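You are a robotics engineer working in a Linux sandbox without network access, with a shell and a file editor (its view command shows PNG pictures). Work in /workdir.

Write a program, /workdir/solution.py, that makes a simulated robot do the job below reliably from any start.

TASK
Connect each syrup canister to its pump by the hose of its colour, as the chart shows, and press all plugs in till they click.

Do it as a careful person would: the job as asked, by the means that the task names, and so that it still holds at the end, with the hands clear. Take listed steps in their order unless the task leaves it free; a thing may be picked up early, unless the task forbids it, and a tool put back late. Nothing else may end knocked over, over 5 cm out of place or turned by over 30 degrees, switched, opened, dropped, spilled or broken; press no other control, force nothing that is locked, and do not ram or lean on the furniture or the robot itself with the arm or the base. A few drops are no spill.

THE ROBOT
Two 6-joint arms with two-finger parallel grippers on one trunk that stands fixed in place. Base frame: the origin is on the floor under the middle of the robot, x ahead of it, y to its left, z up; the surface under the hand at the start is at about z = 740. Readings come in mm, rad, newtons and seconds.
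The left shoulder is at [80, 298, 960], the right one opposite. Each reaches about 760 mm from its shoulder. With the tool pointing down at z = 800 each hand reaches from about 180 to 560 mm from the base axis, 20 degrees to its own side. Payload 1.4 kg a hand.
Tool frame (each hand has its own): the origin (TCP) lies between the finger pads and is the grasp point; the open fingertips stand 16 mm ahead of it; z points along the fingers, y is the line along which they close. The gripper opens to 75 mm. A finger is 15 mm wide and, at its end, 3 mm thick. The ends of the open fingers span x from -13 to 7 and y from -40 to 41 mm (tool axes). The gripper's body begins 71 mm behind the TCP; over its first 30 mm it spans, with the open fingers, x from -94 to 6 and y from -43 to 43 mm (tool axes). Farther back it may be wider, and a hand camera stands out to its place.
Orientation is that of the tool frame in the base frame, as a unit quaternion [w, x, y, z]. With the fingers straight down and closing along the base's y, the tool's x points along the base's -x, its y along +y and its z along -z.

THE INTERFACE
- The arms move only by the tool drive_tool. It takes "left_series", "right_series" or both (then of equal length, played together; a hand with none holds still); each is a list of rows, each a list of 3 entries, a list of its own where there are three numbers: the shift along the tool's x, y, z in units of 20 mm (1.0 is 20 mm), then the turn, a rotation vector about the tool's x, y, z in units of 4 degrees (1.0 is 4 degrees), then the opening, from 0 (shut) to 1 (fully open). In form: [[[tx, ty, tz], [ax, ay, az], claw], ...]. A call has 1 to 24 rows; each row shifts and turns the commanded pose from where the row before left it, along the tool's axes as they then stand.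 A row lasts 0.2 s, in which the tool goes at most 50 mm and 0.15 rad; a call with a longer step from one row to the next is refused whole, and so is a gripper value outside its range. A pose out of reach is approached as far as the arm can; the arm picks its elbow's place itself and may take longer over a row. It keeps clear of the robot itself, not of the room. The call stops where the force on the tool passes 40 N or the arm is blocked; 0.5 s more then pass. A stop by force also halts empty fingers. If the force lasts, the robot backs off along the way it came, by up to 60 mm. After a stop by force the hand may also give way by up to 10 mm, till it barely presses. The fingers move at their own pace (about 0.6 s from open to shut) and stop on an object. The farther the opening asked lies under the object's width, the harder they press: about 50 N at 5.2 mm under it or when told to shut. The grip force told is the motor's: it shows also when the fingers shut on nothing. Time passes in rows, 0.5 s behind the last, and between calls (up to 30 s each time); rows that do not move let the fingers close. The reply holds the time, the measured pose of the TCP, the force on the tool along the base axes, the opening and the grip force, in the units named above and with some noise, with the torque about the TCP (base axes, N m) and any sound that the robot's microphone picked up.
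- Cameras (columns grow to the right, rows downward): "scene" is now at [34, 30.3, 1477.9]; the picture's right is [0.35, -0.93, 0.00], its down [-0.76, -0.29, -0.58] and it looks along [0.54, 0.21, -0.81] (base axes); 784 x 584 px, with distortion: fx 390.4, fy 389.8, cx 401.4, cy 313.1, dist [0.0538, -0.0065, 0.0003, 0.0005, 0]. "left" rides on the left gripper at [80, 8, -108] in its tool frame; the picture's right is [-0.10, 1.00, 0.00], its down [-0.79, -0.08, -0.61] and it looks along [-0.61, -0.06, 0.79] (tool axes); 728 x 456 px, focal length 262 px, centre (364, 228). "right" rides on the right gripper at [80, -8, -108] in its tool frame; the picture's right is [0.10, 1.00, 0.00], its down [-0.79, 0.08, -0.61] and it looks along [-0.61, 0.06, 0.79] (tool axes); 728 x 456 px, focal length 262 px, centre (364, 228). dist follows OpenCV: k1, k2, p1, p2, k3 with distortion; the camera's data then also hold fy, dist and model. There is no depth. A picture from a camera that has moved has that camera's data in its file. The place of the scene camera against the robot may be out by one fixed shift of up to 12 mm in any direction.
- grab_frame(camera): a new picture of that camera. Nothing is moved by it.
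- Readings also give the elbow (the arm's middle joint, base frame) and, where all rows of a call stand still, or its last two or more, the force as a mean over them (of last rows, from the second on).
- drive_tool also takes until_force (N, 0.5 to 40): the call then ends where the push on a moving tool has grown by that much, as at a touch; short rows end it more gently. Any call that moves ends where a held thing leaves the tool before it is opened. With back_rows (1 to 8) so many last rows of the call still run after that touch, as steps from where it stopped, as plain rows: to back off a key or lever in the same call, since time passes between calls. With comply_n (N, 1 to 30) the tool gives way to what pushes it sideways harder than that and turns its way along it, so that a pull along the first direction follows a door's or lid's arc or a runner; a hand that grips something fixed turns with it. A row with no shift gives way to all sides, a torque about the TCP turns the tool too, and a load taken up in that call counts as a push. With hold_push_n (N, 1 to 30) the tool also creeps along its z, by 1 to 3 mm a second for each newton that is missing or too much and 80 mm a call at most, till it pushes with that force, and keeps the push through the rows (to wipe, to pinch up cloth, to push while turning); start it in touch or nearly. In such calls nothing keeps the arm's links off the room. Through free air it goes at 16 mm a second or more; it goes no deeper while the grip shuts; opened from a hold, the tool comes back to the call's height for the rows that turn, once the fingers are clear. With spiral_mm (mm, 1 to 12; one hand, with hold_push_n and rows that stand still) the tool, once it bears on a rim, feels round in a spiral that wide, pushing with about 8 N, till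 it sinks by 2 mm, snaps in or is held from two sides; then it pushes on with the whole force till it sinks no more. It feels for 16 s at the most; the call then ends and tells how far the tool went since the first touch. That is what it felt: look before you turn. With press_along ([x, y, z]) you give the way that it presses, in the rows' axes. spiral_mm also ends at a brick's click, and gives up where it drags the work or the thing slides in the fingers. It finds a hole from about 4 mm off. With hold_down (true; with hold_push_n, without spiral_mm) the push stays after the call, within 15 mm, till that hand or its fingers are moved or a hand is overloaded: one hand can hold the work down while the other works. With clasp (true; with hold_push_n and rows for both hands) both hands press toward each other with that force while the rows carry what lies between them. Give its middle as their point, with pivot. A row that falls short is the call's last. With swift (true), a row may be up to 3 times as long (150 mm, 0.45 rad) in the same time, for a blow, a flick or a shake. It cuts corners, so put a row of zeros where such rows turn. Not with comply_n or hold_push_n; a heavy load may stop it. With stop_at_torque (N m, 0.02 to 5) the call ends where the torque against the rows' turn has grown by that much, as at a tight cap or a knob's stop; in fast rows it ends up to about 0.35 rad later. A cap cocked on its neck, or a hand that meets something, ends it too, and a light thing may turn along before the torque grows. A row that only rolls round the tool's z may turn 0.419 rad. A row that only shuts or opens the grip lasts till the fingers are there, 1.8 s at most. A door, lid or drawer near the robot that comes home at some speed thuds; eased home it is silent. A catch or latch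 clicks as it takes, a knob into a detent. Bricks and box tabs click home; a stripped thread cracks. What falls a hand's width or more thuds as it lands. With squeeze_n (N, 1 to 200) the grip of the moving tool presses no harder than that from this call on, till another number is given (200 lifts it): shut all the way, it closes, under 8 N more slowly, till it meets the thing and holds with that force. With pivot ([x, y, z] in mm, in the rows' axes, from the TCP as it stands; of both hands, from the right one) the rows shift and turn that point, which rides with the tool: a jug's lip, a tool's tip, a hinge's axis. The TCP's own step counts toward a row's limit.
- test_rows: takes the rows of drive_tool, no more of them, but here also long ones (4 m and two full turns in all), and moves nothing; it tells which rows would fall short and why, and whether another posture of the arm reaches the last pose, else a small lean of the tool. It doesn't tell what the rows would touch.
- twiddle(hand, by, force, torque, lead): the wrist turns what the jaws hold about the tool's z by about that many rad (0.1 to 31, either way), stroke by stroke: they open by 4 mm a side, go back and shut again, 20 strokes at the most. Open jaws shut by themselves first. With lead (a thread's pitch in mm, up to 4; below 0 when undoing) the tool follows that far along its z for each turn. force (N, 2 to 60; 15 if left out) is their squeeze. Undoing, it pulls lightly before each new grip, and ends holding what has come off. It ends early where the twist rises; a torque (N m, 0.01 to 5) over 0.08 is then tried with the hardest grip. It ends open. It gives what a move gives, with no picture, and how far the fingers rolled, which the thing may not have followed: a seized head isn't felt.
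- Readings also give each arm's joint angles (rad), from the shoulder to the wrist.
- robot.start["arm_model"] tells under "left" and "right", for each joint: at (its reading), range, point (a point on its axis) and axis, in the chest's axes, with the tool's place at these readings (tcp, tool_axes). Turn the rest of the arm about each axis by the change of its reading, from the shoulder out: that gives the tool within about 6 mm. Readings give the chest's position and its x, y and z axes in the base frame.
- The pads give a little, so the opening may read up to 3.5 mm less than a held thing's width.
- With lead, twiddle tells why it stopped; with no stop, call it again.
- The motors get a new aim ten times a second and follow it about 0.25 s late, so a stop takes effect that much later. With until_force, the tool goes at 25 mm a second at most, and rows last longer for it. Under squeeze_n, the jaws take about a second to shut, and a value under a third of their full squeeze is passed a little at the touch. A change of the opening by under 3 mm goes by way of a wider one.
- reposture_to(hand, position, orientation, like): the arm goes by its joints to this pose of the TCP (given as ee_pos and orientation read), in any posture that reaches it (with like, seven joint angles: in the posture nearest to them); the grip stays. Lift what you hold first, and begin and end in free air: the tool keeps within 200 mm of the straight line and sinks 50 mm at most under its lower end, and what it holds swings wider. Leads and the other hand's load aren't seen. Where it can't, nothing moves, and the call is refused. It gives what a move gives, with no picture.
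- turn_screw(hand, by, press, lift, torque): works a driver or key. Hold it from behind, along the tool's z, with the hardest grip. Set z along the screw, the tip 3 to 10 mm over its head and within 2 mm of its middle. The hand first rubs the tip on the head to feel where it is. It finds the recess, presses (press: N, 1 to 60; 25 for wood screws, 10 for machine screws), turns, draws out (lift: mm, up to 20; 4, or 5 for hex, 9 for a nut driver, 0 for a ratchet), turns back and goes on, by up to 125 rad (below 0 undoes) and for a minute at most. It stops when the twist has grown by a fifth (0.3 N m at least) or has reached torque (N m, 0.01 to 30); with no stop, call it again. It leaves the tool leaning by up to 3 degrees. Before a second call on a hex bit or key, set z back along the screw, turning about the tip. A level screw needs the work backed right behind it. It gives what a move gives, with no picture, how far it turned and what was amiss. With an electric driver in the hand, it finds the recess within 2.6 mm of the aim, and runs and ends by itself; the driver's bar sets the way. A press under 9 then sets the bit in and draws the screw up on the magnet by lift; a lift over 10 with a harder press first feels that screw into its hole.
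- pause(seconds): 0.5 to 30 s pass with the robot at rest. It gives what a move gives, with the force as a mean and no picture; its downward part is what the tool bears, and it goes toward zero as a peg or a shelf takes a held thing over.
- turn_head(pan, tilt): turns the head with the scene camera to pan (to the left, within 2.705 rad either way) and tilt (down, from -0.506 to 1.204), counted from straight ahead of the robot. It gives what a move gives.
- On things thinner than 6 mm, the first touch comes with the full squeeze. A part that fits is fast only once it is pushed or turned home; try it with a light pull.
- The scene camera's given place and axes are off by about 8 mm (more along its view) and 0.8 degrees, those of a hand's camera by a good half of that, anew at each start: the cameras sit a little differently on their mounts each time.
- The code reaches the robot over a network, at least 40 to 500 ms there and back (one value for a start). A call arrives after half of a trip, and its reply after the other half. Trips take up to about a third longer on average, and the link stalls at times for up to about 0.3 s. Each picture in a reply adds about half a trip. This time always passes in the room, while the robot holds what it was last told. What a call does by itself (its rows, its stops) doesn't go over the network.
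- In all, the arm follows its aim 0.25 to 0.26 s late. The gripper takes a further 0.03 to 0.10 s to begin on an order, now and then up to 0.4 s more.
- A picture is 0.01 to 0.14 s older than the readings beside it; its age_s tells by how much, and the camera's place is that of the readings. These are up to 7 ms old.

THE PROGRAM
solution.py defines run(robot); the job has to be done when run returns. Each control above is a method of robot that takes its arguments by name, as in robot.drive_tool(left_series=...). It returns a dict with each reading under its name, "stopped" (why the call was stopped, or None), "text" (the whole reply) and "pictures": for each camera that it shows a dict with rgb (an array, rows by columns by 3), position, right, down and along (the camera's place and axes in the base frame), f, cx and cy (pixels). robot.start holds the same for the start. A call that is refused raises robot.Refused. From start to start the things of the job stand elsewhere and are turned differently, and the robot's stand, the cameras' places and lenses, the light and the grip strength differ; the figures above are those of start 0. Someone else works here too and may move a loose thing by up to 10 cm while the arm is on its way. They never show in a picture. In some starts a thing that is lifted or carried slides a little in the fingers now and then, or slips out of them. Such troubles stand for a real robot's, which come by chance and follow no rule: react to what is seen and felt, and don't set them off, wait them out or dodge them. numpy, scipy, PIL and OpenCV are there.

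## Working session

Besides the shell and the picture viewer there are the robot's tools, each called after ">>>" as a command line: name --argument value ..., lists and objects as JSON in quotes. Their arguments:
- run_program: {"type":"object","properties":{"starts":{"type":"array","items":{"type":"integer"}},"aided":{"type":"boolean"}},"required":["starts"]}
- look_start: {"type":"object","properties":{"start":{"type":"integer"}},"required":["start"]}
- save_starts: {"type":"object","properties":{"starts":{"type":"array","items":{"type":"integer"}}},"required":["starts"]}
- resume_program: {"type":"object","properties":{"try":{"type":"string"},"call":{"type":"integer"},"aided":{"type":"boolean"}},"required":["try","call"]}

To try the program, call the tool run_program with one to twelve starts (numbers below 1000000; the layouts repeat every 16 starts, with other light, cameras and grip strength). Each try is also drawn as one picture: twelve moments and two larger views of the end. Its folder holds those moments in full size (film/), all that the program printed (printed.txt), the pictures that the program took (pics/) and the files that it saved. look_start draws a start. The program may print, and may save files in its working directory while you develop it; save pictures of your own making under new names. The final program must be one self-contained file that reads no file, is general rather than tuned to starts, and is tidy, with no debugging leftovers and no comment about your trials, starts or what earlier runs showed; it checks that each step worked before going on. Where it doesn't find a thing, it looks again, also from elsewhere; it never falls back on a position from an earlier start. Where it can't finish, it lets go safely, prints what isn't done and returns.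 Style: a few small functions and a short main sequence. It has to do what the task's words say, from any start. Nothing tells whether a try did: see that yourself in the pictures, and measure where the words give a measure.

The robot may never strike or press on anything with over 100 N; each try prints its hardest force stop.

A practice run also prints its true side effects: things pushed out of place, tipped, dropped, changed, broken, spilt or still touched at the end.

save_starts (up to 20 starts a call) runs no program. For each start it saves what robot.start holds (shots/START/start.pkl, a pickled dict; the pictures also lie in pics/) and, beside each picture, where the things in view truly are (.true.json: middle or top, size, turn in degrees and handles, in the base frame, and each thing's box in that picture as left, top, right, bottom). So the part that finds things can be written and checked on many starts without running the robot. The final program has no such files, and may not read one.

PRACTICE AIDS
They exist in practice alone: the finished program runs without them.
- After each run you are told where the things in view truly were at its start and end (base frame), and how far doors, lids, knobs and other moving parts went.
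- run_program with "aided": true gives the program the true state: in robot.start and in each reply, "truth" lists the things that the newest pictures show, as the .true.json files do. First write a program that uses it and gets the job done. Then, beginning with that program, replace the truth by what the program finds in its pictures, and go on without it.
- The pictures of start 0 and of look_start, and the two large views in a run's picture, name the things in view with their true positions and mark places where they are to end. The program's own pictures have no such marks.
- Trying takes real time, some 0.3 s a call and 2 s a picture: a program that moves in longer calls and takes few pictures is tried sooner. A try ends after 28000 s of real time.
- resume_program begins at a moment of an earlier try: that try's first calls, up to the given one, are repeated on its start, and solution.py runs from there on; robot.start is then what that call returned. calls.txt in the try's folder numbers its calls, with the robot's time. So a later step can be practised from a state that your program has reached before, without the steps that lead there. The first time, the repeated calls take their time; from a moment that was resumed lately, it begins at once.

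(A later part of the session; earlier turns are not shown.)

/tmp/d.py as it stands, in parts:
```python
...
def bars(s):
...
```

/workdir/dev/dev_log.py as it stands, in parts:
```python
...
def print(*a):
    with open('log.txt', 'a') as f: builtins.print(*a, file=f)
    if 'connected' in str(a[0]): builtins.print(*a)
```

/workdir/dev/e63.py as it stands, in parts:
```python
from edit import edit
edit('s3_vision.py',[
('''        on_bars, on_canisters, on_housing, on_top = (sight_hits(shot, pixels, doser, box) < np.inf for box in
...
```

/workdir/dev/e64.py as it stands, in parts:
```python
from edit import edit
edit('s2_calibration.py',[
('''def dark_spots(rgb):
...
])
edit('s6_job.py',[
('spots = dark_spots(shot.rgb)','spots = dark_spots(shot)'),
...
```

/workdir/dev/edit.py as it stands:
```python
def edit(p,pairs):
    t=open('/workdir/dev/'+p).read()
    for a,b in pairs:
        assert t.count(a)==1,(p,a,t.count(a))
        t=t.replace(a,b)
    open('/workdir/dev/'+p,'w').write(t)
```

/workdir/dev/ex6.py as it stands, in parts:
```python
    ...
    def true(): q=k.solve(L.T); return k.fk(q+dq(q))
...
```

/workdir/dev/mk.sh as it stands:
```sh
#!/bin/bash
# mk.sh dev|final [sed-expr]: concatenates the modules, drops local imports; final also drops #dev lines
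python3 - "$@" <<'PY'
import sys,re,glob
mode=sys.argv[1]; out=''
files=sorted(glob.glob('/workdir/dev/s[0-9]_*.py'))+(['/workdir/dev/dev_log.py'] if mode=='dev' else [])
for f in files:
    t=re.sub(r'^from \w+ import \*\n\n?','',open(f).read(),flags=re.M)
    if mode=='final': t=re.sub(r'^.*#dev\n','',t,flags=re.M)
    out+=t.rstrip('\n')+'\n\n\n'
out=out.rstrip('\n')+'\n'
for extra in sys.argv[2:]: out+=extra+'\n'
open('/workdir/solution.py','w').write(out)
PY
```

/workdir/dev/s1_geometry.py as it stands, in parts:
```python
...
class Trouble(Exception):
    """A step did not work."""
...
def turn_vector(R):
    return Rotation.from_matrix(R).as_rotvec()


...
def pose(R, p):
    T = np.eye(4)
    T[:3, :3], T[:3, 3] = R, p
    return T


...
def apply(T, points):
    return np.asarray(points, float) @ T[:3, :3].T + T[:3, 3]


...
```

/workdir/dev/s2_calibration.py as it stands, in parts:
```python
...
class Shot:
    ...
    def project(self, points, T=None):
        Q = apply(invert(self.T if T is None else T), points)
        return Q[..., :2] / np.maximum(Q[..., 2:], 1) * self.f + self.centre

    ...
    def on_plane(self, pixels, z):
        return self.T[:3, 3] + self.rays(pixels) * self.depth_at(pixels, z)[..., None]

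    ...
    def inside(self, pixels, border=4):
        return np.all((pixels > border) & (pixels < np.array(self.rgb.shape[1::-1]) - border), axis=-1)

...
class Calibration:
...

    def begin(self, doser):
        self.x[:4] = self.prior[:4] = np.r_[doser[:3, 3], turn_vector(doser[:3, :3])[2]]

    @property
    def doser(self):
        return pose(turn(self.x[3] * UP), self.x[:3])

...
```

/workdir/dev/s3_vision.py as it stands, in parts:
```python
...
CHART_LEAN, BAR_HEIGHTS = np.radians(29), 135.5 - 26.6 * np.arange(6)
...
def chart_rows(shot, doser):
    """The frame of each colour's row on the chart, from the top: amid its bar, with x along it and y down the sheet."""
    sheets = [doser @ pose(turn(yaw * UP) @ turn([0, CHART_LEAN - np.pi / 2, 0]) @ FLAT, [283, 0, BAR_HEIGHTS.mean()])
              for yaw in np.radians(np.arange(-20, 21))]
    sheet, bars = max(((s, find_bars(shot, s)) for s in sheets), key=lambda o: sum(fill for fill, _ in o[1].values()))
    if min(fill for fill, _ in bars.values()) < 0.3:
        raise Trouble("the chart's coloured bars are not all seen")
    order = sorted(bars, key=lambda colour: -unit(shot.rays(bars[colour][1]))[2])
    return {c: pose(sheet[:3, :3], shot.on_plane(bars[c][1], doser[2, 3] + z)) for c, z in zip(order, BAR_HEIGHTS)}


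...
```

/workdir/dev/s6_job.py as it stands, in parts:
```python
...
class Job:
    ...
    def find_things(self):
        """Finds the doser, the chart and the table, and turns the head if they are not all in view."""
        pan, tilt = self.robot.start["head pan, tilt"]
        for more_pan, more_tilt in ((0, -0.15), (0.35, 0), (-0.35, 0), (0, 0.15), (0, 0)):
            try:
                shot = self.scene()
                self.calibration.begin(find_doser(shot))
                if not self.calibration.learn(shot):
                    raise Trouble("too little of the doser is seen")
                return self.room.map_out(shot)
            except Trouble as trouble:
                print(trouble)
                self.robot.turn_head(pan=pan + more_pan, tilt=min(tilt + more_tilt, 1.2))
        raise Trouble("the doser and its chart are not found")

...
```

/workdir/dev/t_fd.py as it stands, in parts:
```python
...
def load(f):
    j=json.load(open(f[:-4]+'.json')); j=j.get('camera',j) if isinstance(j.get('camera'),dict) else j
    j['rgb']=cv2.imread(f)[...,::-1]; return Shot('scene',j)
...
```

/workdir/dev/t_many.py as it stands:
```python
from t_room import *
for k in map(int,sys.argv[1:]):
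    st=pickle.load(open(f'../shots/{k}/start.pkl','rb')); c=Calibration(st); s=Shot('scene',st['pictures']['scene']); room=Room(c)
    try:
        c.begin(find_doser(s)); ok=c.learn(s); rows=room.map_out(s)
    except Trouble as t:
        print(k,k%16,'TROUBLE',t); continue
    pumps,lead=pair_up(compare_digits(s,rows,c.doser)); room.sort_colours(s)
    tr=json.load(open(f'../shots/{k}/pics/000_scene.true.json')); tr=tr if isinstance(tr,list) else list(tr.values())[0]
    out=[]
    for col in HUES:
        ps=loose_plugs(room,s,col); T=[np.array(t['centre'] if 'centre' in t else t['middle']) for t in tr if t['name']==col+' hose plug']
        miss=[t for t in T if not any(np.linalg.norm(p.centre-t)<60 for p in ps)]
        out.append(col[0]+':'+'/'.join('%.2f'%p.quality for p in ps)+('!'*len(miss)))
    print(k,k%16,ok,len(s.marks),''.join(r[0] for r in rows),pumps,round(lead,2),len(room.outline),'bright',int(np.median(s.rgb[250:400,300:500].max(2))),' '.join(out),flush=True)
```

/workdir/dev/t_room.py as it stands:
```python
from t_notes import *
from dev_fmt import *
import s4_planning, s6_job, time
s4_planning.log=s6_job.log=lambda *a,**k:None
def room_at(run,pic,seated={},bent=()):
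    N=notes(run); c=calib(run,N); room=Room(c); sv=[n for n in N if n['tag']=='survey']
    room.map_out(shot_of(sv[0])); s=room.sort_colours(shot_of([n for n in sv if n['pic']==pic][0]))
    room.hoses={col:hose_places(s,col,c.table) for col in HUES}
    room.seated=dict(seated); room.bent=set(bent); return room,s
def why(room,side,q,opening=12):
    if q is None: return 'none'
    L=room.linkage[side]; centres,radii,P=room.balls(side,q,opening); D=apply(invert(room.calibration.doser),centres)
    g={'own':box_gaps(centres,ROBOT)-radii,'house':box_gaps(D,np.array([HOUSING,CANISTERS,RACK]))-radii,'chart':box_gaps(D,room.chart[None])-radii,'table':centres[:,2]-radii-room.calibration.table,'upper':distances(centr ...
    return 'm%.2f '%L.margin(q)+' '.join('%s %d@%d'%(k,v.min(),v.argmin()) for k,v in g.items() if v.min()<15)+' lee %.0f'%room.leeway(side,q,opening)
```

```bash
cd /workdir/dev; python3 -c "
import json; j=json.load(open('../shots/5000/pics/000_scene.true.json')); print({k:(v if not isinstance(v,list) else v[:1]) for k,v in j.items()})"; sed -i "s/else list(tr.values())\[0\]/else [v for v in tr.values() if isinstance(v,list) and isinstance(v[0],dict)][0]/" t_many.py; (python3 t_many.py $(seq 5000 5019) > /tmp/a.txt 2>&1 &  python3 t_many.py $(seq 5020 5039) > /tmp/b.txt 2>&1; wait); cat /tmp/a.txt /tmp/b.txt
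```

```text
{'time_s': 0.0, 'things': [{'name': 'yellow hose', 'centre': [425.0, 362.0, 743.0], 'corners': [[298.0, 336.0, 746.0], [545.0, 310.0, 746.0], [545.0, 310.0, 746.0], [298.0, 336.0, 746.0]], 'top_z': 746.0, 'box': [193, 277, 259, 389]}]}
5000 8 True 18 yogrbp [2 0 4 1 5 3] 0.15 10 bright 141 r:0.85/0.85 o:0.86! y:0.88/0.86 g:0.83! b:0.87/0.86 p:0.86
5001 9 True 18 yogrbp [2 0 4 1 5 3] 0.14 11 bright 151 r:!! o:0.86! y:0.88 g:0.86! b:0.84! p:0.85
5002 10 True 17 yogrbp [2 0 4 1 5 3] 0.18 9 bright 170 r:!! o:0.86/0.86 y:0.81 g:0.85/0.81 b:0.84/0.57 p:0.85/0.83
5003 11 True 16 yogrbp [2 0 4 1 5 3] 0.16 8 bright 192 r:0.90! o:0.87/0.85 y:0.87/0.49! g:0.84/0.84 b:0.83 p:0.83/0.83
5004 12 True 18 yogrbp [2 0 4 1 5 3] 0.15 7 bright 211 r:0.87! o:0.86/0.80 y:0.86 g:0.87/0.85/0.52 b:0.86/0.82 p:0.88/0.85
5005 13 TROUBLE the doser is not seen
5006 14 True 14 yogrbp [2 4 1 0 5 3] 0.06 11 bright 164 r:0.83! o:0.85! y:0.85! g:0.85! b:0.86! p:0.84
5007 15 True 16 yogrbp [2 0 4 1 5 3] 0.2 8 bright 219 r:0.65! o:0.84/0.84 y:0.84 g:0.85/0.83 b:0.85 p:0.85/0.85
5008 0 True 16 yogrbp [2 0 4 1 5 3] 0.23 10 bright 181 r:0.89/0.84 o:0.85/0.83 y:0.89! g:0.85/0.83 b:0.86 p:0.86/0.84
5009 1 True 18 yogrbp [2 0 4 1 5 3] 0.18 10 bright 169 r:0.87/0.87 o:0.88/0.86 y:0.86/0.85 g:0.88/0.84 b:0.87/0.87 p:0.84/0.84
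5010 2 True 17 yogrbp [2 0 4 1 5 3] 0.23 9 bright 210 r:0.86! o:0.88/0.87 y:0.87 g:0.87/0.84 b:0.84/0.84 p:0.87/0.82
5011 3 True 18 yogrbp [2 0 4 1 5 3] 0.27 9 bright 185 r:!! o:0.87/0.85/0.57 y:0.85 g:0.85/0.85 b:0.84! p:0.85/0.84
5012 4 True 17 yogrbp [2 0 4 1 5 3] 0.15 9 bright 186 r:0.86! o:0.87/0.85 y:0.73/0.63 g:0.87/0.86 b:0.87/0.83 p:0.88/0.83
5013 5 True 16 yogrbp [2 0 4 1 5 3] 0.03 11 bright 161 r:0.88/0.87/0.79 o:0.86/0.82 y:0.47!! g:0.88/0.81! b:0.85! p:0.85
5014 6 True 14 yogrbp [2 5 1 4 0 3] 0.02 10 bright 158 r:0.87/0.86 o:0.85/0.78 y:0.86/0.85 g:0.86 b:0.87/0.84 p:!
5015 7 True 18 yogrbp [2 0 4 1 5 3] 0.14 9 bright 172 r:0.85! o:0.86! y:0.87! g:!! b:0.86! p:0.84
5016 8 True 18 yogrbp [2 0 4 1 5 3] 0.21 10 bright 171 r:0.89/0.86 o:0.86! y:0.87/0.86 g:0.84! b:0.88/0.83 p:0.85/0.76
5017 9 True 17 yogrbp [2 0 4 1 5 3] 0.21 10 bright 183 r:0.84! o:0.86! y:!! g:0.84! b:0.84! p:0.86
5018 10 True 14 yogrbp [2 0 4 1 5 3] 0.16 8 bright 179 r:0.85/0.85 o:0.87/0.87 y:0.83 g:0.89/0.84 b:0.86! p:0.89/0.84
5019 11 True 18 yogrbp [2 0 4 1 5 3] 0.09 6 bright 236 r:0.86/0.77 o:0.86/0.84 y:0.86/0.85 g:0.86/0.82 b:0.82! p:0.86/0.83
5020 12 True 16 yogrbp [2 0 4 1 5 3] 0.17 9 bright 155 r:0.85/0.82 o:0.86/0.84 y:0.86/0.66 g:0.87/0.84 b:0.84 p:0.87/0.84
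5021 13 True 14 yogrbp [1 2 0 3 5 4] 0.01 12 bright 199 r:0.85/0.84 o:0.86/0.85 y:0.85/0.53! g:0.84! b:0.84 p:0.87
5022 14 TROUBLE the doser is not seen
5023 15 True 16 yogrbp [2 0 4 1 5 3] 0.23 9 bright 157 r:!! o:0.86/0.85 y:0.87 g:0.85/0.81 b:0.85 p:0.87/0.84
5024 0 True 17 yogrbp [2 0 4 1 5 3] 0.19 8 bright 200 r:!! o:0.85/0.83 y:0.86! g:0.87/0.83 b:0.83! p:0.87/0.84
5025 1 True 18 yogrbp [2 0 4 1 5 3] 0.24 8 bright 179 r:0.85/0.55 o:0.86/0.84 y:0.82/0.82 g:0.84/0.83 b:0.87/0.84 p:0.85/0.85
5026 2 True 15 yogrbp [2 0 4 1 5 3] 0.17 9 bright 194 r:0.92/0.91 o:0.87/0.87 y:0.86/0.68/0.48 g:0.85/0.84 b:0.86/0.85 p:0.85/0.83
5027 3 TROUBLE the chart's coloured bars are not all seen
5028 4 True 16 yogrbp [2 0 4 1 5 3] 0.22 10 bright 196 r:0.92! o:0.86/0.85 y:0.82/0.71 g:0.86/0.83 b:0.85/0.82 p:0.85/0.84
5029 5 True 16 yogrbp [2 0 4 1 5 3] 0.18 11 bright 186 r:0.85/0.62 o:0.85/0.85 y:0.86/0.53 g:0.61! b:0.89! p:0.82
5030 6 TROUBLE the doser is not seen
5031 7 True 16 yogrbp [2 0 4 1 5 3] 0.2 11 bright 146 r:0.88 o:0.86/0.85 y:0.86/0.45 g:0.87/0.83 b:0.85! p:0.86/0.82
5032 8 True 17 yogrbp [2 0 4 1 5 3] 0.16 11 bright 184 r:0.89/0.87 o:0.88/0.88 y:0.89 g:0.85/0.84 b:0.86/0.82 p:0.86/0.82
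5033 9 True 16 yogrbp [2 0 4 1 5 3] 0.02 10 bright 182 r:0.85! o:0.88/0.86 y:0.87/0.65 g:0.84! b:0.83! p:0.86
5034 10 True 16 yogrbp [2 0 4 1 5 3] 0.19 9 bright 192 r:!! o:0.86/0.86 y:0.80/0.79 g:0.86/0.84 b:0.86/0.84 p:0.87/0.86
5035 11 True 15 yogrbp [2 0 4 1 5 3] 0.15 9 bright 148 r:0.85! o:0.86/0.85 y:0.86! g:0.86/0.83 b:0.84 p:0.87/0.84
5036 12 True 18 yogrbp [2 0 4 1 5 3] 0.12 5 bright 174 r:0.88! o:0.84/0.80 y:0.87/0.85 g:0.86/0.83 b:0.85/0.83 p:0.89/0.85
5037 13 True 15 yogrbp [2 3 0 1 4 5] 0.01 11 bright 159 r:0.88/0.87 o:0.86/0.83 y:0.85/0.54/0.46! g:0.84! b:0.85 p:0.84
5038 14 True 15 yogrbp [1 5 2 4 0 3] 0.02 13 bright 157 r:0.85/0.83 o:0.85/0.84 y:0.87/0.86 g:0.86! b:0.92/0.87 p:0.85
5039 15 True 18 yogrbp [2 0 4 1 5 3] 0.16 6 bright 185 r:0.90/0.88 o:0.86/0.84 y:0.86/0.85 g:0.82/0.80 b:0.83! p:0.87/0.83
```

```bash
cd /workdir/dev; python3 - <<'E'
import cv2,numpy as np
ims=[]
for k in (5005,5013,5015,5033,5027,5022,5030,5006,5001):
    im=cv2.imread(f'../shots/{k}/pics/000_scene.png')[60:500,100:700].copy(); cv2.putText(im,str(k),(5,20),0,.7,(255,0,255),2); ims.append(im)
cv2.imwrite('/tmp/m.png',np.vstack([np.hstack(ims[i:i+3]) for i in (0,3,6)]))
E
```

```text
(no output)
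```

View /tmp/m.png

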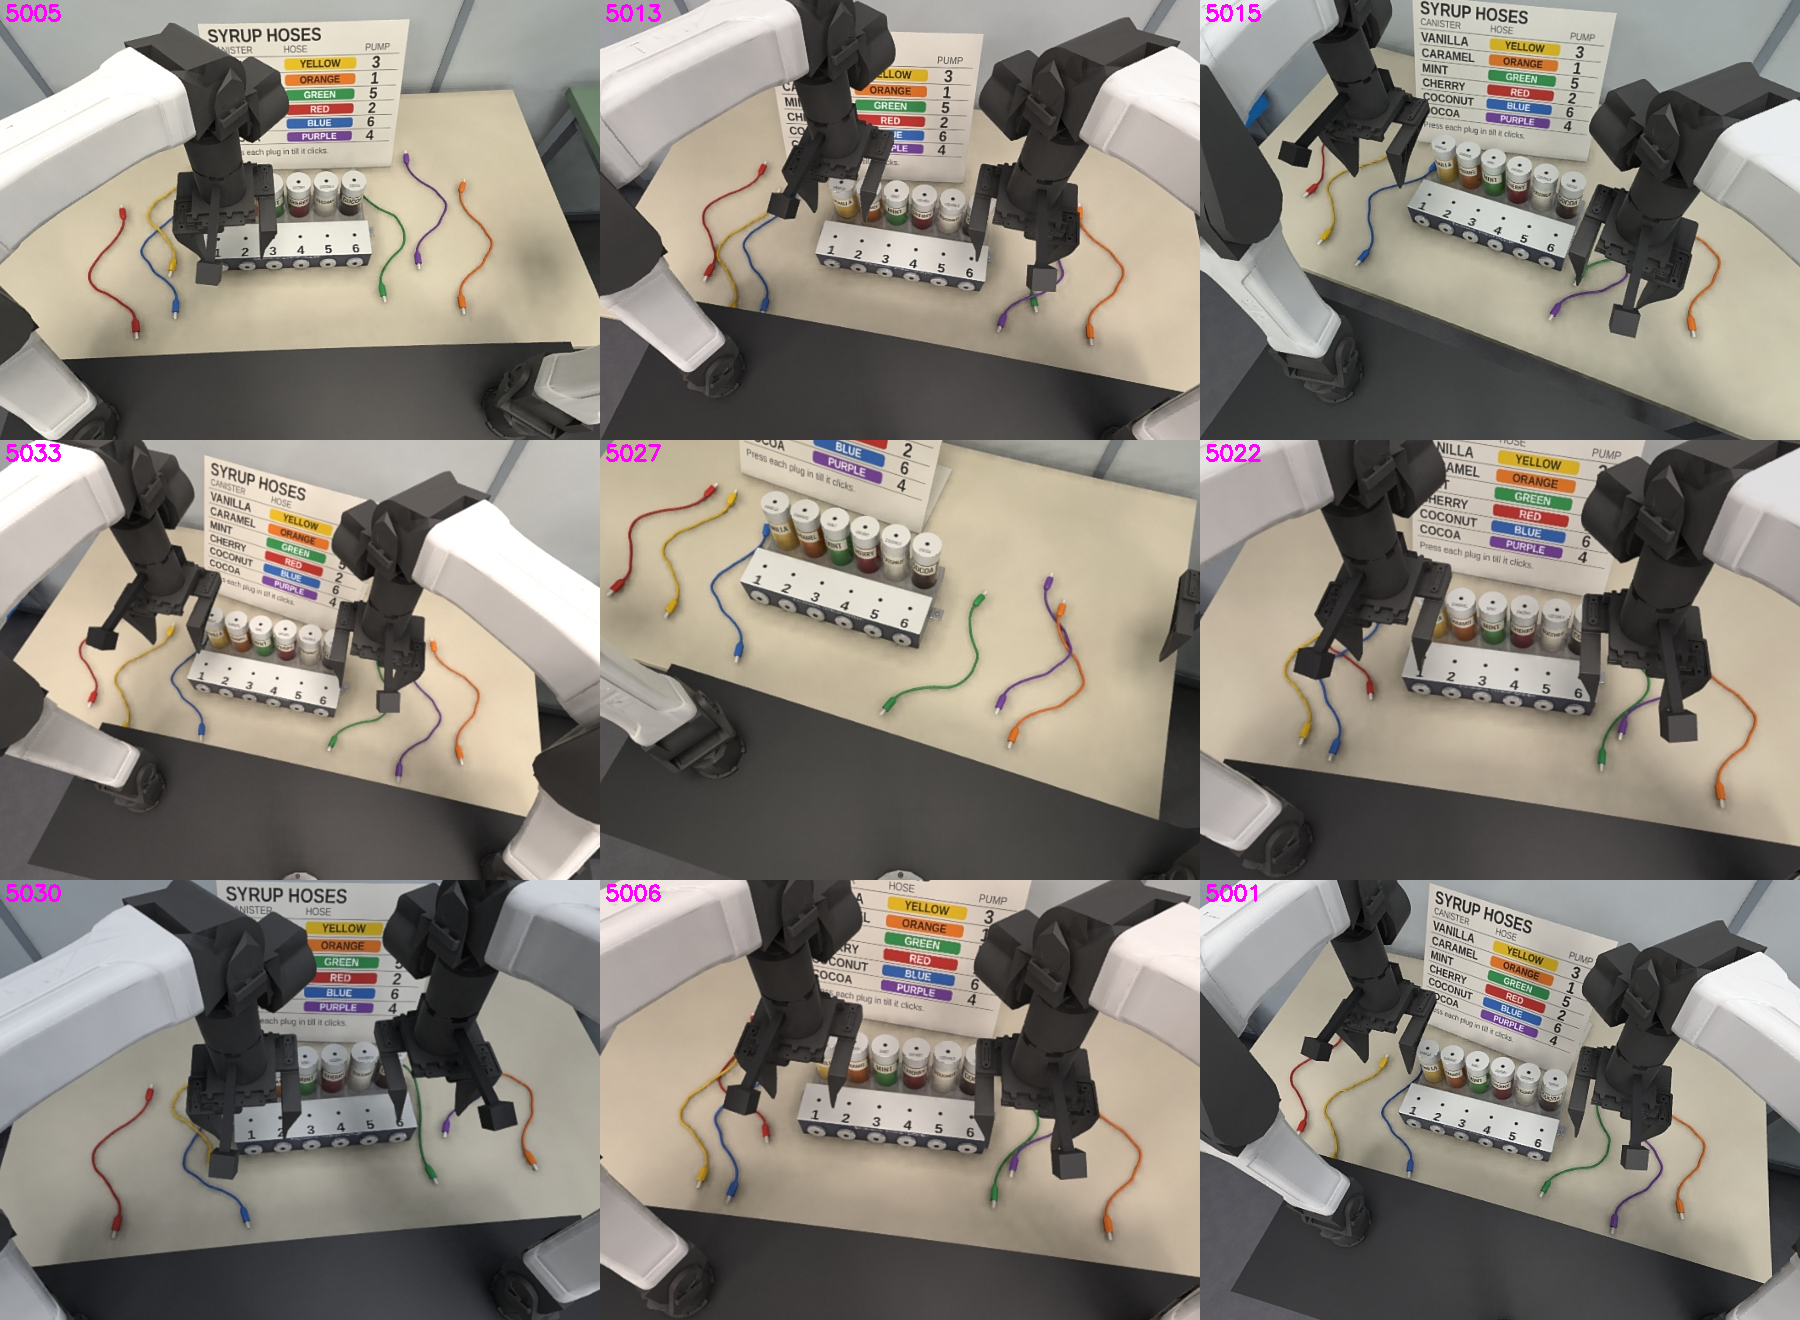

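```bash
cd /workdir/dev; cat > e65.py <<'E'
from edit import edit
edit('s2_calibration.py',[
('''    def begin(self, doser):
        self.x[:4] = self.prior[:4] = np.r_[doser[:3, 3], turn_vector(doser[:3, :3])[2]]
''','''    def begin(self, doser):
        self.prior[:4] = np.r_[doser[:3, 3], turn_vector(doser[:3, :3])[2]]
        self.x, self.covariance, self.shots = self.prior.copy(), np.diag(self.spread ** 2), []
'''),
])
edit('s3_vision.py',[
('''    return {c: pose(sheet[:3, :3], shot.on_plane(bars[c][1], doser[2, 3] + z)) for c, z in zip(order, BAR_HEIGHTS)}
''','''    rows = {c: pose(sheet[:3, :3], shot.on_plane(bars[c][1], doser[2, 3] + z)) for c, z in zip(order, BAR_HEIGHTS)}
    if not shot.inside(shot.project(apply(rows[order[0]], [[-230, -12, 0], [135, -12, 0]]))).all():
        raise Trouble("the chart is not all in view")
    return rows
'''),
])
edit('s6_job.py',[
('((0, -0.15), (0.35, 0), (-0.35, 0), (0, 0.15), (0, 0))','((0, -0.15), (0, -0.3), (0.35, -0.1), (-0.35, -0.1), (0, 0.15), (0, 0))'),
])
E
python3 e65.py; (python3 t_many.py $(seq 5000 5019) > /tmp/a.txt 2>&1 &  python3 t_many.py $(seq 5020 5039) $(seq 0 15) > /tmp/b.txt 2>&1; wait); cat /tmp/a.txt /tmp/b.txt | grep "TROUBLE\|Error"; python3 - <<'E'
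import pickle
for k in (5027,3,5011,10,5002): print(k,pickle.load(open(f'/workdir/shots/{k}/start.pkl','rb'))['head pan, tilt'])
E
```

```text
5005 13 TROUBLE the doser is not seen
5022 14 TROUBLE the doser is not seen
5027 3 TROUBLE the chart's coloured bars are not all seen
5030 6 TROUBLE the doser is not seen
13 13 TROUBLE the doser is not seen
5027 [0.316, 1.201]
3 [0.499, 1.14]
5011 [0.449, 1.084]
10 [0.377, 1.059]
5002 [0.532, 0.941]
```

View /workdir/shots/5027/pics/000_scene.png

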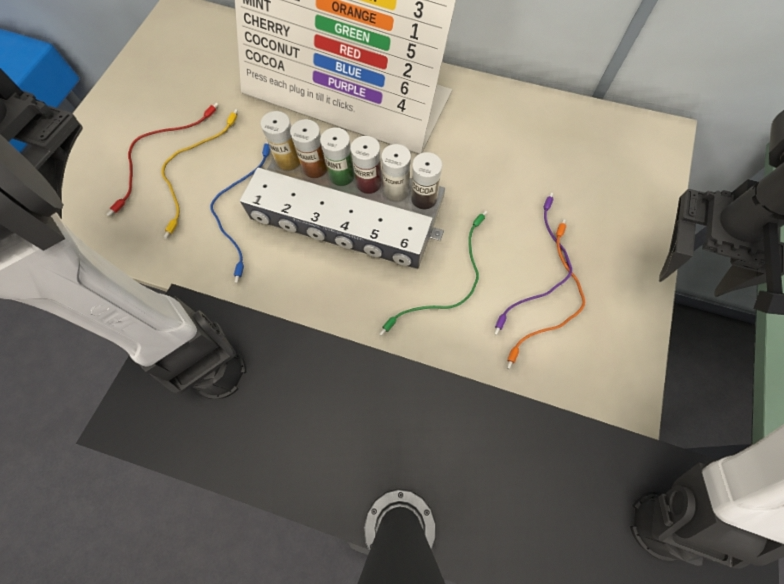

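```bash
cd /workdir/dev; mkdir -p bak9; cp s[0-9]_*.py bak9/; ./mk.sh dev "MOST_STEPS=40"; python3 -c "import ast;ast.parse(open('../solution.py').read())"
```

```text
(no output)
```

>>> run_program --starts '[5027,98,104,106,107,108,109,110,111]'

```text
start 5027: the program ran to its end; ended at 2616 s after 1048 calls; force stops 0; side effects: none; picture: runs/037_start5027/film.png
truly, at the start (base frame, mm): yellow hose middle [431.0, 612.0, 743.0]; yellow hose plug middle [291.0, 569.0, 746.0], turned -88.0 degrees; yellow hose plug middle [575.0, 578.0, 746.0], turned -88.0 degrees; orange hose middle [384.0, -161.0, 744.0]; orange hose plug middle [248.0, -105.0, 746.0], turned -97.0 degrees; orange hose plug middle [528.0, -136.0, 748.0], turned -94.0 degrees; green hose middle [355.0, 29.0, 743.0]; green hose plug middle [235.0, 116.0, 746.0], turned -110.0 degrees; green hose plug middle [502.0, 16.0, 746.0], turned -110.0 degrees; red hose middle [447.0, 695.0, 743.0]; red hose plug middle [299.0, 686.0, 746.0], turned -102.0 degrees; red hose plug middle [578.0, 628.0, 746.0], turned -102.0 degrees; blue hose middle [377.0, 481.0, 743.0]; blue hose plug middle [248.0, 409.0, 746.0], turned -76.0 degrees; blue hose plug middle [525.0, 478.0, 746.0], turned -76.0 degrees; purple hose middle [437.0, -127.0, 745.0]
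truly, at the end (base frame, mm): yellow hose middle [481.0, 364.0, 885.0]; yellow hose plug middle [405.0, 298.0, 808.0], turned -48.0 degrees; yellow hose plug middle [495.0, 410.0, 873.0], turned -158.0 degrees; orange hose middle [499.0, 378.0, 839.0]; orange hose plug middle [454.0, 348.0, 868.0], turned -46.0 degrees; green hose middle [470.0, 229.0, 894.0]; green hose plug middle [405.0, 186.0, 808.0], turned -58.0 degrees; green hose plug middle [495.0, 298.0, 873.0], turned 42.0 degrees; red hose middle [491.0, 317.0, 885.0]; red hose plug middle [405.0, 354.0, 808.0], turned -78.0 degrees; red hose plug middle [495.0, 242.0, 873.0], turned -154.0 degrees; blue hose middle [470.0, 144.0, 886.0]; blue hose plug middle [496.0, 186.0, 873.0], turned -59.0 degrees; blue hose plug middle [405.0, 130.0, 808.0], turned 113.0 degrees; purple hose middle [491.0, 198.0, 885.0]; purple hose plug middle [405.0, 242.0, 808.0], turned -48.0 degrees
not connected: orange

start 98: the program ran to its end; ended at 923 s after 469 calls; force stops 0; side effects: none; picture: runs/037_start98/film.png
truly, at the start (base frame, mm): yellow hose middle [465.0, 328.0, 743.0]; yellow hose plug middle [318.0, 324.0, 746.0], turned -104.0 degrees; orange hose middle [407.0, -321.0, 743.0]; orange hose plug middle [259.0, -332.0, 746.0], turned -70.0 degrees; orange hose plug middle [527.0, -235.0, 746.0], turned -70.0 degrees; green hose middle [454.0, -183.0, 743.0]; green hose plug middle [325.0, -110.0, 746.0], turned -105.0 degrees; green hose plug middle [602.0, -181.0, 746.0], turned -104.0 degrees; red hose middle [380.0, 489.0, 744.0]; red hose plug middle [237.0, 440.0, 746.0], turned -88.0 degrees; red hose plug middle [531.0, 474.0, 748.0], turned -72.0 degrees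; blue hose middle [443.0, 447.0, 745.0]; blue hose plug middle [312.0, 389.0, 747.0], turned -78.0 degrees; blue hose plug middle [579.0, 407.0, 746.0], turned -94.0 degrees; purple hose middle [530.0, -187.0, 749.0]; purple hose plug middle [381.0, -151.0, 752.0], turned -89.0 degrees
truly, at the end (base frame, mm): yellow hose middle [479.0, 214.0, 866.0]; yellow hose plug middle [405.0, 148.0, 808.0], turned -56.0 degrees; yellow hose plug middle [495.0, 260.0, 873.0], turned 176.0 degrees; orange hose middle [492.0, 232.0, 880.0]; orange hose plug middle [405.0, 260.0, 808.0], turned -45.0 degrees; orange hose plug middle [495.0, 204.0, 873.0], turned 21.0 degrees; green hose middle [470.0, 70.0, 895.0]; green hose plug middle [405.0, 36.0, 808.0], turned -58.0 degrees; green hose plug middle [495.0, 148.0, 873.0], turned 21.0 degrees; red hose middle [480.0, 152.0, 877.0]; red hose plug middle [405.0, 204.0, 808.0], turned -70.0 degrees; red hose plug middle [495.0, 92.0, 873.0], turned 116.0 degrees; blue hose middle [478.0, 22.0, 851.0]; blue hose plug middle [495.0, 36.0, 873.0], turned -90.0 degrees; blue hose plug middle [405.0, -20.0, 808.0], turned -68.0 degrees; purple hose middle [490.0, 52.0, 888.0]
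all six hoses are connected, and all plugs have clicked

start 104: the program ran to its end; ended at 848 s after 433 calls; force stops 0; side effects: none; picture: runs/037_start104/film.png
truly, at the start (base frame, mm): yellow hose middle [425.0, 362.0, 743.0]; yellow hose plug middle [280.0, 338.0, 746.0], turned -96.0 degrees; yellow hose plug middle [563.0, 308.0, 746.0], turned -96.0 degrees; orange hose middle [393.0, -411.0, 743.0]; orange hose plug middle [245.0, -412.0, 746.0], turned -74.0 degrees; orange hose plug middle [519.0, -334.0, 746.0], turned -74.0 degrees; green hose middle [525.0, -246.0, 745.0]; green hose plug middle [395.0, -179.0, 747.0], turned -101.0 degrees; green hose plug middle [671.0, -233.0, 746.0], turned -101.0 degrees; red hose middle [450.0, 471.0, 743.0]; red hose plug middle [305.0, 447.0, 746.0], turned -96.0 degrees; red hose plug middle [588.0, 418.0, 746.0], turned -96.0 degrees; blue hose middle [358.0, 263.0, 743.0]; blue hose plug middle [224.0, 202.0, 746.0], turned -81.0 degrees; blue hose plug middle [505.0, 248.0, 746.0], turned -81.0 degrees; purple hose middle [400.0, -186.0, 743.0]
truly, at the end (base frame, mm): yellow hose middle [482.0, 117.0, 884.0]; yellow hose plug middle [405.0, 48.0, 808.0], turned -58.0 degrees; yellow hose plug middle [495.0, 160.0, 873.0], turned -148.0 degrees; orange hose middle [479.0, 168.0, 898.0]; orange hose plug middle [496.0, 104.0, 874.0], turned 49.0 degrees; orange hose plug middle [405.0, 160.0, 808.0], turned 112.0 degrees; green hose middle [468.0, -21.0, 899.0]; green hose plug middle [405.0, -64.0, 808.0], turned -74.0 degrees; green hose plug middle [495.0, 48.0, 873.0], turned 37.0 degrees; red hose middle [490.0, 67.0, 883.0]; red hose plug middle [405.0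, 104.0, 808.0], turned -67.0 degrees; red hose plug middle [495.0, -8.0, 873.0], turned -162.0 degrees; blue hose middle [491.0, -91.0, 876.0]; blue hose plug middle [405.0, -120.0, 808.0], turned -67.0 degrees; blue hose plug middle [495.0, -64.0, 873.0], turned -162.0 degrees; purple hose middle [435.0, -83.0, 884.0]
all six hoses are connected, and all plugs have clicked

start 106: the program ran to its end; ended at 859 s after 456 calls; force stops 0; side effects: none; picture: runs/037_start106/film.png
truly, at the start (base frame, mm): yellow hose middle [502.0, 533.0, 743.0]; yellow hose plug middle [384.0, 444.0, 746.0], turned -70.0 degrees; orange hose middle [556.0, -179.0, 743.0]; orange hose plug middle [408.0, -186.0, 746.0], turned -72.0 degrees; orange hose plug middle [678.0, -96.0, 746.0], turned -72.0 degrees; green hose middle [413.0, -4.0, 743.0]; green hose plug middle [268.0, 26.0, 746.0], turned -87.0 degrees; green hose plug middle [553.0, 43.0, 746.0], turned -87.0 degrees; red hose middle [437.0, 703.0, 743.0]; red hose plug middle [312.0, 624.0, 746.0], turned -73.0 degrees; red hose plug middle [584.0, 707.0, 746.0], turned -73.0 degrees; blue hose middle [418.0, 571.0, 745.0]; blue hose plug middle [280.0, 536.0, 746.0], turned -89.0 degrees; blue hose plug middle [544.0, 507.0, 747.0], turned -106.0 degrees; purple hose middle [446.0, -67.0, 743.0]; purple hose plug middle [299.0, -49.0, 746.0], turned -82.0 degrees
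truly, at the end (base frame, mm): yellow hose middle [513.0, 323.0, 906.0]; yellow hose plug middle [545.0, 410.0, 873.0], turned 167.0 degrees; yellow hose plug middle [455.0, 298.0, 808.0], turned 133.0 degrees; orange hose middle [506.0, 345.0, 894.0]; orange hose plug middle [455.0, 410.0, 808.0], turned -88.0 degrees; orange hose plug middle [545.0, 354.0, 873.0], turned -7.0 degrees; green hose middle [539.0, 237.0, 879.0]; green hose plug middle [455.0, 186.0, 808.0], turned -66.0 degrees; green hose plug middle [545.0, 298.0, 873.0], turned 54.0 degrees; red hose middle [530.0, 306.0, 893.0]; red hose plug middle [455.0, 354.0, 808.0], turned -75.0 degrees; red hose plug middle [545.0, 242.0, 873.0], turned 179.0 degrees; blue hose middle [516.0, 197.0, 878.0]; blue hose plug middle [455.0, 130.0, 809.0], turned -68.0 degrees; blue hose plug middle [545.0, 186.0, 874.0], turned -114.0 degrees; purple hose middle [520.0, 177.0, 876.0]
all six hoses are connected, and all plugs have clicked

start 107: the program ran to its end; ended at 891 s after 418 calls; force stops 0; side effects: none; picture: runs/037_start107/film.png
truly, at the start (base frame, mm): yellow hose middle [418.0, 579.0, 743.0]; yellow hose plug middle [275.0, 540.0, 746.0], turned -90.0 degrees; yellow hose plug middle [560.0, 540.0, 746.0], turned -90.0 degrees; orange hose middle [553.0, -216.0, 743.0]; orange hose plug middle [405.0, -201.0, 746.0], turned -80.0 degrees; orange hose plug middle [686.0, -153.0, 746.0], turned -80.0 degrees; green hose middle [552.0, -58.0, 745.0]; green hose plug middle [436.0, 36.0, 747.0], turned -113.0 degrees; green hose plug middle [698.0, -83.0, 746.0], turned -116.0 degrees; red hose middle [430.0, 641.0, 743.0]; red hose plug middle [283.0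, 627.0, 746.0], turned -100.0 degrees; red hose plug middle [564.0, 578.0, 746.0], turned -100.0 degrees; blue hose middle [438.0, 400.0, 743.0]; blue hose plug middle [316.0, 316.0, 746.0], turned -71.0 degrees; blue hose plug middle [585.0, 410.0, 746.0], turned -72.0 degrees; purple hose middle [448.0, -33.0, 743.0]
truly, at the end (base frame, mm): yellow hose middle [525.0, 321.0, 880.0]; yellow hose plug middle [455.0, 248.0, 808.0], turned -58.0 degrees; yellow hose plug middle [545.0, 360.0, 873.0], turned -162.0 degrees; orange hose middle [499.0, 289.0, 878.0]; orange hose plug middle [455.0, 360.0, 808.0], turned -97.0 degrees; orange hose plug middle [545.0, 304.0, 873.0], turned -5.0 degrees; green hose middle [523.0, 189.0, 892.0]; green hose plug middle [455.0, 136.0, 808.0], turned -68.0 degrees; green hose plug middle [545.0, 248.0, 873.0], turned 75.0 degrees; red hose middle [538.0, 271.0, 890.0]; red hose plug middle [455.0, 304.0, 808.0], turned -67.0 degrees; red hose plug middle [545.0, 192.0, 873.0], turned -156.0 degrees; blue hose middle [540.0, 119.0, 885.0]; blue hose plug middle [455.0, 80.0, 808.0], turned -68.0 degrees; blue hose plug middle [545.0, 136.0, 874.0], turned -124.0 degrees; purple hose middle [530.0, 132.0, 885.0]
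all six hoses are connected, and all plugs have clicked

start 108: the program ran to its end; ended at 843 s after 435 calls; force stops 0; side effects: none; picture: runs/037_start108/film.png
truly, at the start (base frame, mm): yellow hose middle [447.0, 559.0, 743.0]; yellow hose plug middle [301.0, 540.0, 746.0], turned -98.0 degrees; yellow hose plug middle [583.0, 501.0, 746.0], turned -98.0 degrees; orange hose middle [476.0, -54.0, 743.0]; orange hose plug middle [353.0, 28.0, 746.0], turned -108.0 degrees; orange hose plug middle [624.0, -61.0, 746.0], turned -108.0 degrees; green hose middle [433.0, 6.0, 749.0]; green hose plug middle [312.0, 87.0, 746.0], turned -108.0 degrees; green hose plug middle [582.0, -1.0, 746.0], turned -108.0 degrees; red hose middle [467.0, 676.0, 743.0]; red hose plug middle [324.0, 637.0, 746.0], turned -90.0 degrees; red hose plug middle [609.0, 636.0, 746.0], turned -90.0 degrees; blue hose middle [353.0, 455.0, 743.0]; blue hose plug middle [220.0, 390.0, 746.0], turned -79.0 degrees; blue hose plug middle [500.0, 443.0, 746.0], turned -79.0 degrees; purple hose middle [386.0, -51.0, 745.0]
truly, at the end (base frame, mm): yellow hose middle [468.0, 322.0, 878.0]; yellow hose plug middle [405.0, 248.0, 808.0], turned -58.0 degrees; yellow hose plug middle [495.0, 360.0, 873.0], turned -170.0 degrees; orange hose middle [481.0, 344.0, 895.0]; orange hose plug middle [495.0, 304.0, 873.0], turned 16.0 degrees; orange hose plug middle [405.0, 360.0, 808.0], turned 92.0 degrees; green hose middle [483.0, 208.0, 884.0]; green hose plug middle [495.0, 248.0, 873.0], turned 61.0 degrees; green hose plug middle [405.0, 136.0, 808.0], turned 113.0 degrees; red hose middle [485.0, 253.0, 876.0]; red hose plug middle [405.0, 304.0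, 808.0], turned -57.0 degrees; red hose plug middle [495.0, 192.0, 873.0], turned -180.0 degrees; blue hose middle [486.0, 132.0, 882.0]; blue hose plug middle [405.0, 80.0, 809.0], turned -68.0 degrees; blue hose plug middle [495.0, 136.0, 873.0], turned -113.0 degrees; purple hose middle [474.0, 127.0, 884.0]
all six hoses are connected, and all plugs have clicked

start 109: the program ran to its end; ended at 795 s after 424 calls; force stops 0; side effects: none; picture: runs/037_start109/film.png
truly, at the start (base frame, mm): yellow hose middle [514.0, 294.0, 745.0]; yellow hose plug middle [369.0, 266.0, 747.0], turned -96.0 degrees; yellow hose plug middle [654.0, 246.0, 746.0], turned -93.0 degrees; orange hose middle [407.0, -389.0, 743.0]; orange hose plug middle [267.0, -329.0, 746.0], turned -94.0 degrees; orange hose plug middle [559.0, -396.0, 746.0], turned -115.0 degrees; green hose middle [442.0, -203.0, 743.0]; green hose plug middle [297.0, -174.0, 746.0], turned -86.0 degrees; green hose plug middle [581.0, -153.0, 746.0], turned -86.0 degrees; red hose middle [367.0, 395.0, 743.0]; red hose plug middle [240.0, 319.0, 746.0], turned -75.0 degrees; red hose plug middle [515.0, 394.0, 746.0], turned -75.0 degrees; blue hose middle [417.0, 295.0, 743.0]; blue hose plug middle [277.0, 247.0, 746.0], turned -87.0 degrees; purple hose middle [507.0, -307.0, 743.0]; purple hose plug middle [367.0, -259.0, 746.0], turned -94.0 degrees
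truly, at the end (base frame, mm): yellow hose middle [482.0, 113.0, 887.0]; yellow hose plug middle [405.0, 48.0, 808.0], turned -56.0 degrees; yellow hose plug middle [495.0, 160.0, 873.0], turned -168.0 degrees; orange hose middle [474.0, 102.0, 880.0]; orange hose plug middle [405.0, 160.0, 808.0], turned -68.0 degrees; orange hose plug middle [495.0, 104.0, 873.0], turned -1.0 degrees; green hose middle [467.0, -16.0, 898.0]; green hose plug middle [405.0, -64.0, 808.0], turned -79.0 degrees; green hose plug middle [495.0, 48.0, 873.0], turned 37.0 degrees; red hose middle [490.0, 67.0, 880.0]; red hose plug middle [405.0, 104.0, 808.0], turned -67.0 degrees; red hose plug middle [495.0, -8.0, 873.0], turned -156.0 degrees; blue hose middle [484.0, -92.0, 886.0]; blue hose plug middle [405.0, -120.0, 808.0], turned -67.0 degrees; blue hose plug middle [495.0, -64.0, 873.0], turned 147.0 degrees; purple hose middle [489.0, -69.0, 883.0]
all six hoses are connected, and all plugs have clicked

start 110: the program ran to its end; ended at 731 s after 368 calls; force stops 0; side effects: none; picture: runs/037_start110/film.png
truly, at the start (base frame, mm): yellow hose middle [390.0, 444.0, 745.0]; yellow hose plug middle [250.0, 398.0, 746.0], turned -89.0 degrees; yellow hose plug middle [534.0, 413.0, 751.0], turned -88.0 degrees; orange hose middle [394.0, -349.0, 743.0]; orange hose plug middle [249.0, -317.0, 746.0], turned -87.0 degrees; orange hose plug middle [534.0, -304.0, 746.0], turned -87.0 degrees; green hose middle [425.0, -165.0, 743.0]; green hose plug middle [279.0, -124.0, 746.0], turned -92.0 degrees; green hose plug middle [564.0, -134.0, 746.0], turned -92.0 degrees; red hose middle [471.0, 396.0, 743.0]; red hose plug middle [351.0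, 309.0, 746.0], turned -69.0 degrees; blue hose middle [375.0, 373.0, 745.0]; blue hose plug middle [229.0, 338.0, 746.0], turned -92.0 degrees; blue hose plug middle [521.0, 340.0, 747.0], turned -84.0 degrees; purple hose middle [472.0, -226.0, 743.0]; purple hose plug middle [341.0, -158.0, 746.0], turned -102.0 degrees
truly, at the end (base frame, mm): yellow hose middle [459.0, 179.0, 875.0]; yellow hose plug middle [405.0, 98.0, 808.0], turned -57.0 degrees; yellow hose plug middle [495.0, 210.0, 874.0], turned -137.0 degrees; orange hose middle [459.0, 147.0, 885.0]; orange hose plug middle [405.0, 210.0, 808.0], turned -58.0 degrees; orange hose plug middle [495.0, 154.0, 873.0], turned 9.0 degrees; green hose middle [476.0, 26.0, 900.0]; green hose plug middle [405.0, -14.0, 808.0], turned -68.0 degrees; green hose plug middle [495.0, 98.0, 873.0], turned 17.0 degrees; red hose middle [456.0, 125.0, 892.0]; red hose plug middle [405.0, 154.0, 808.0], turned -67.0 degrees; red hose plug middle [495.0, 42.0, 873.0], turned -137.0 degrees; blue hose middle [493.0, -39.0, 879.0]; blue hose plug middle [405.0, -70.0, 808.0], turned -65.0 degrees; blue hose plug middle [495.0, -14.0, 873.0], turned -159.0 degrees; purple hose middle [447.0, -35.0, 876.0]
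all six hoses are connected, and all plugs have clicked

start 111: the program ran to its end; ended at 1110 s after 518 calls; force stops 0; side effects: none; picture: runs/037_start111/film.png
truly, at the start (base frame, mm): yellow hose middle [439.0, 622.0, 743.0]; yellow hose plug middle [299.0, 578.0, 746.0], turned -88.0 degrees; yellow hose plug middle [583.0, 588.0, 746.0], turned -88.0 degrees; orange hose middle [476.0, -163.0, 743.0]; orange hose plug middle [339.0, -108.0, 746.0], turned -97.0 degrees; orange hose plug middle [622.0, -141.0, 746.0], turned -97.0 degrees; green hose middle [570.0, 31.0, 743.0]; green hose plug middle [429.0, 74.0, 746.0], turned -91.0 degrees; green hose plug middle [714.0, 67.0, 746.0], turned -91.0 degrees; red hose middle [442.0, 710.0, 743.0]; red hose plug middle [313.0, 639.0, 746.0], turned -76.0 degrees; red hose plug middle [590.0, 706.0, 746.0], turned -76.0 degrees; blue hose middle [402.0, 483.0, 743.0]; blue hose plug middle [272.0, 414.0, 746.0], turned -77.0 degrees; blue hose plug middle [550.0, 476.0, 746.0], turned -77.0 degrees; purple hose middle [465.0, -70.0, 743.0]
truly, at the end (base frame, mm): yellow hose middle [533.0, 362.0, 885.0]; yellow hose plug middle [455.0, 298.0, 808.0], turned -57.0 degrees; yellow hose plug middle [545.0, 410.0, 873.0], turned -178.0 degrees; orange hose middle [536.0, 359.0, 885.0]; orange hose plug middle [455.0, 410.0, 808.0], turned -61.0 degrees; orange hose plug middle [545.0, 354.0, 874.0], turned -22.0 degrees; green hose middle [510.0, 230.0, 884.0]; green hose plug middle [455.0, 186.0, 808.0], turned -78.0 degrees; green hose plug middle [545.0, 298.0, 873.0], turned -169.0 degrees; red hose middle [539.0, 302.0, 877.0]; red hose plug middle [455.0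, 354.0, 808.0], turned -75.0 degrees; red hose plug middle [545.0, 242.0, 873.0], turned 172.0 degrees; blue hose middle [498.0, 200.0, 899.0]; blue hose plug middle [455.0, 130.0, 808.0], turned -66.0 degrees; blue hose plug middle [545.0, 186.0, 873.0], turned 177.0 degrees; purple hose middle [540.0, 193.0, 884.0]
all six hoses are connected, and all plugs have clicked
```

```bash
cd /workdir; python3 dev/ev.py 037 | grep -v "probes [1-4] F[0-9]* OK$" | cut -c1-260
```

```text
===== 037_start104
501s p256 purple 3 [289  -90  742] yaw 155 dip -3 q 0.87 STAGE right a105 5.9 g 0.3  roll -0  dir -112 o11.7 
690s p350 orange 0 [ 521 -332  741] yaw 19 dip -1 q 0.84 STAGE right a-75 5.6 g 0.0  roll 0  dir 113 o11.8 
 -> the right arm finds no free way
 -> all six hoses are connected, and all plugs have clicked
===== 037_start106
525s p278 orange 0 [ 402 -180  742] yaw -162 dip 2 q 0.85 STAGE right a90 5.6 g 0.0  roll 0  dir -157 o12.0 
666s p354 yellow 2  AGAIN Plug([622.5 559.9 741.4] yaw 19 dip -2 q 0.78) 0.63477072519 [621 559 741] yaw 19 dip -2 q 0.79 STAGE left a-60 6.6 g 0.0  roll 0  dir -89 o11.7 
760s p404 yellow 6  AGAIN Plug([428.1  41.3 756. ] yaw -78 dip 76 q 0.84) 0.2021630581 [427  40 755] yaw -82 dip 65 q 0.87 STAGE right a75 6.2 g 0.0  roll -0  dir -104 o12.6 
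 -> all six hoses are connected, and all plugs have clicked
===== 037_start107
339s p158 blue 5 [308 319 744 ] yaw -161 dip 2 q 0.85 STAGE left a90 5.6 g 0.0  roll 0  dir -113 o12.0 
484s p225 green 4  -> the right hand cannot take the green plug as it lies
514s p234 orange 0 [ 389 -200  743] yaw -173 dip 0 q 0.86 STAGE right a90 5.8 g 0.0  roll 0  dir -158 o12.2 
 -> all six hoses are connected, and all plugs have clicked
===== 037_start108
428s p210 green 4 [313  81 743] yaw 158 dip -4 q 0.86 STAGE right a-105 5.6 g 0.0  roll 0  dir 111 o12.0 
698s p353 orange 0 [616 -78 740] yaw -18 dip -2 q 0.82 STAGE right a-60 6.4 g 0.3  roll 0  dir 111 o12.1 
 -> all six hoses are connected, and all plugs have clicked
===== 037_start109
 -> all six hoses are connected, and all plugs have clicked
===== 037_start110
 -> all six hoses are connected, and all plugs have clicked
===== 037_start111
661s p305 green 8 [427 -79 750] yaw -99 dip 42 q 0.85 direct left a55 2.6 g 0.6 roll 18 dir 10 o11.7 h322 m2 out3.75  -> the plug does not click
 -> the green plug is laid down again
895s p421 blue 10  -> the left hand cannot take the blue plug as it lies
930s p434 blue 10 [555 38 750] yaw -47 dip 44 q 0.82 direct right a60 2.9 g 0.4 roll 18 dir 20 o0.1  -> the right hand has missed the plug
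999s p458 blue 10 AGAIN Plug([590.8 30.6 749. ] yaw -51 dip 37 q 0.69) 0.1169876153 [591 29 748] yaw -32 dip 36 q 0.82 direct left a55 4.4 g 2.5 roll 53 dir 20 o12.4 h483 m0 out1.25 probes 5 F11 OK
 -> all six hoses are connected, and all plugs have clicked
===== 037_start5027
 -> the chart's coloured bars are not all seen
287s p134 purple 11 [438 -15 753] yaw -97 dip 37 q 0.80 direct left a65 2.6 g 0.6 roll 20 dir 1 o12.1 h151 m2 out-0.5 probes 5 F13 OK
453s p218 orange 7 [569 614 753] yaw 63 dip 36 q 0.86 direct left a55 1.3 g 1.1 roll -38 dir -29 o0.3  -> the left hand has missed the plug
523s p246 orange 7  -> the left hand cannot take the orange plug as it lies
602s p272 orange 7  -> no orange plug lies where one was expected
 UNPLUG orange 0 50 Plan(direct left a55 cost 2.6 g 0.4 open 26 roll  -> !! drive_tool None ['heard: pop']
680s p310 orange 7  -> no orange plug lies where one was expected
701s p320 orange 7 [274 652 751] yaw 135 dip 28 q 0.88 direct left a55 0.2 g 0.0 roll -0 dir -29 o11.9 h335 m3 out9.75  -> the plug does not click
 SHORT [0.35 0.06 2.41 0.56 1.85 1.43] [0.37 0.07 2.42 0.58 1.73 1.  -> the left arm fell 26 mm short
 UNPLUG orange 0 -109 Plan(direct left a55 cost 1.7 g 0.0 open 26 ro  -> !! drive_tool None ['heard: pop']
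h383 m2 out-1.75  -> the plug does not click
 -> the orange plug is laid down again
939s p438 yellow 6 [240 491 756] yaw 164 dip 52 q 0.87 direct left a55 0.0 g 0.0 roll 0 dir 1 o4.1  -> the left hand has missed the plug
 UNPLUG blue 5 104 Plan(direct left a55 cost 3.4 g 0.0 open 26 roll  -> !! drive_tool None ['heard: pop']
h579 m0 out1.0  -> the plug does not click
 -> the blue plug is laid down again
1407s p645 blue 10  -> no blue plug lies where one was expected
1487s p670 blue 10 UNPLUG blue 5 -106 Plan(direct right a55 cost 2.0 g 0.0 open 26 rol  -> !! drive_tool None ['heard: pop']
 DRAG orange None None  -> neither the orange hose nor a plug of it is seen within reach
 DRAG orange None None DRAG orange None None DRAG orange None None DRAG orange None None DRAG orange None None DRAG orange None None DRAG orange None None DRAG orange None None DRAG orange None None DRAG orange None None DRAG orange None None DRAG orange None 
===== 037_start98
286s p134 yellow 6  -> no yellow plug lies where one was expected
448s p221 purple 3 [ 654 -141  744] yaw -1 dip -2 q 0.84 STAGE right a-60 7.2 g 1.1  roll 13  dir 114 o11.8 
724s p365 blue 5 [348 217 811] yaw -170 dip 25 q 0.91 direct left a55 1.2 g 1.2 roll 0 dir 1 o3.9  -> the left hand has missed the plug
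757s p385 blue 5 AGAIN Plug([415.4 331.8 776.4] yaw 81 dip 51 q 0.87) 0.25294327116 [415 331 775 ] yaw 77 dip 39 q 0.89 direct left a60 2.0 g 1.5 roll -19 dir 1 o11.6 h407 m1 out8.5 STRAIGHTEN [10.32 4.86 7.44] probes 5 F16 OK
 -> all six hoses are connected, and all plugs have clicked
```

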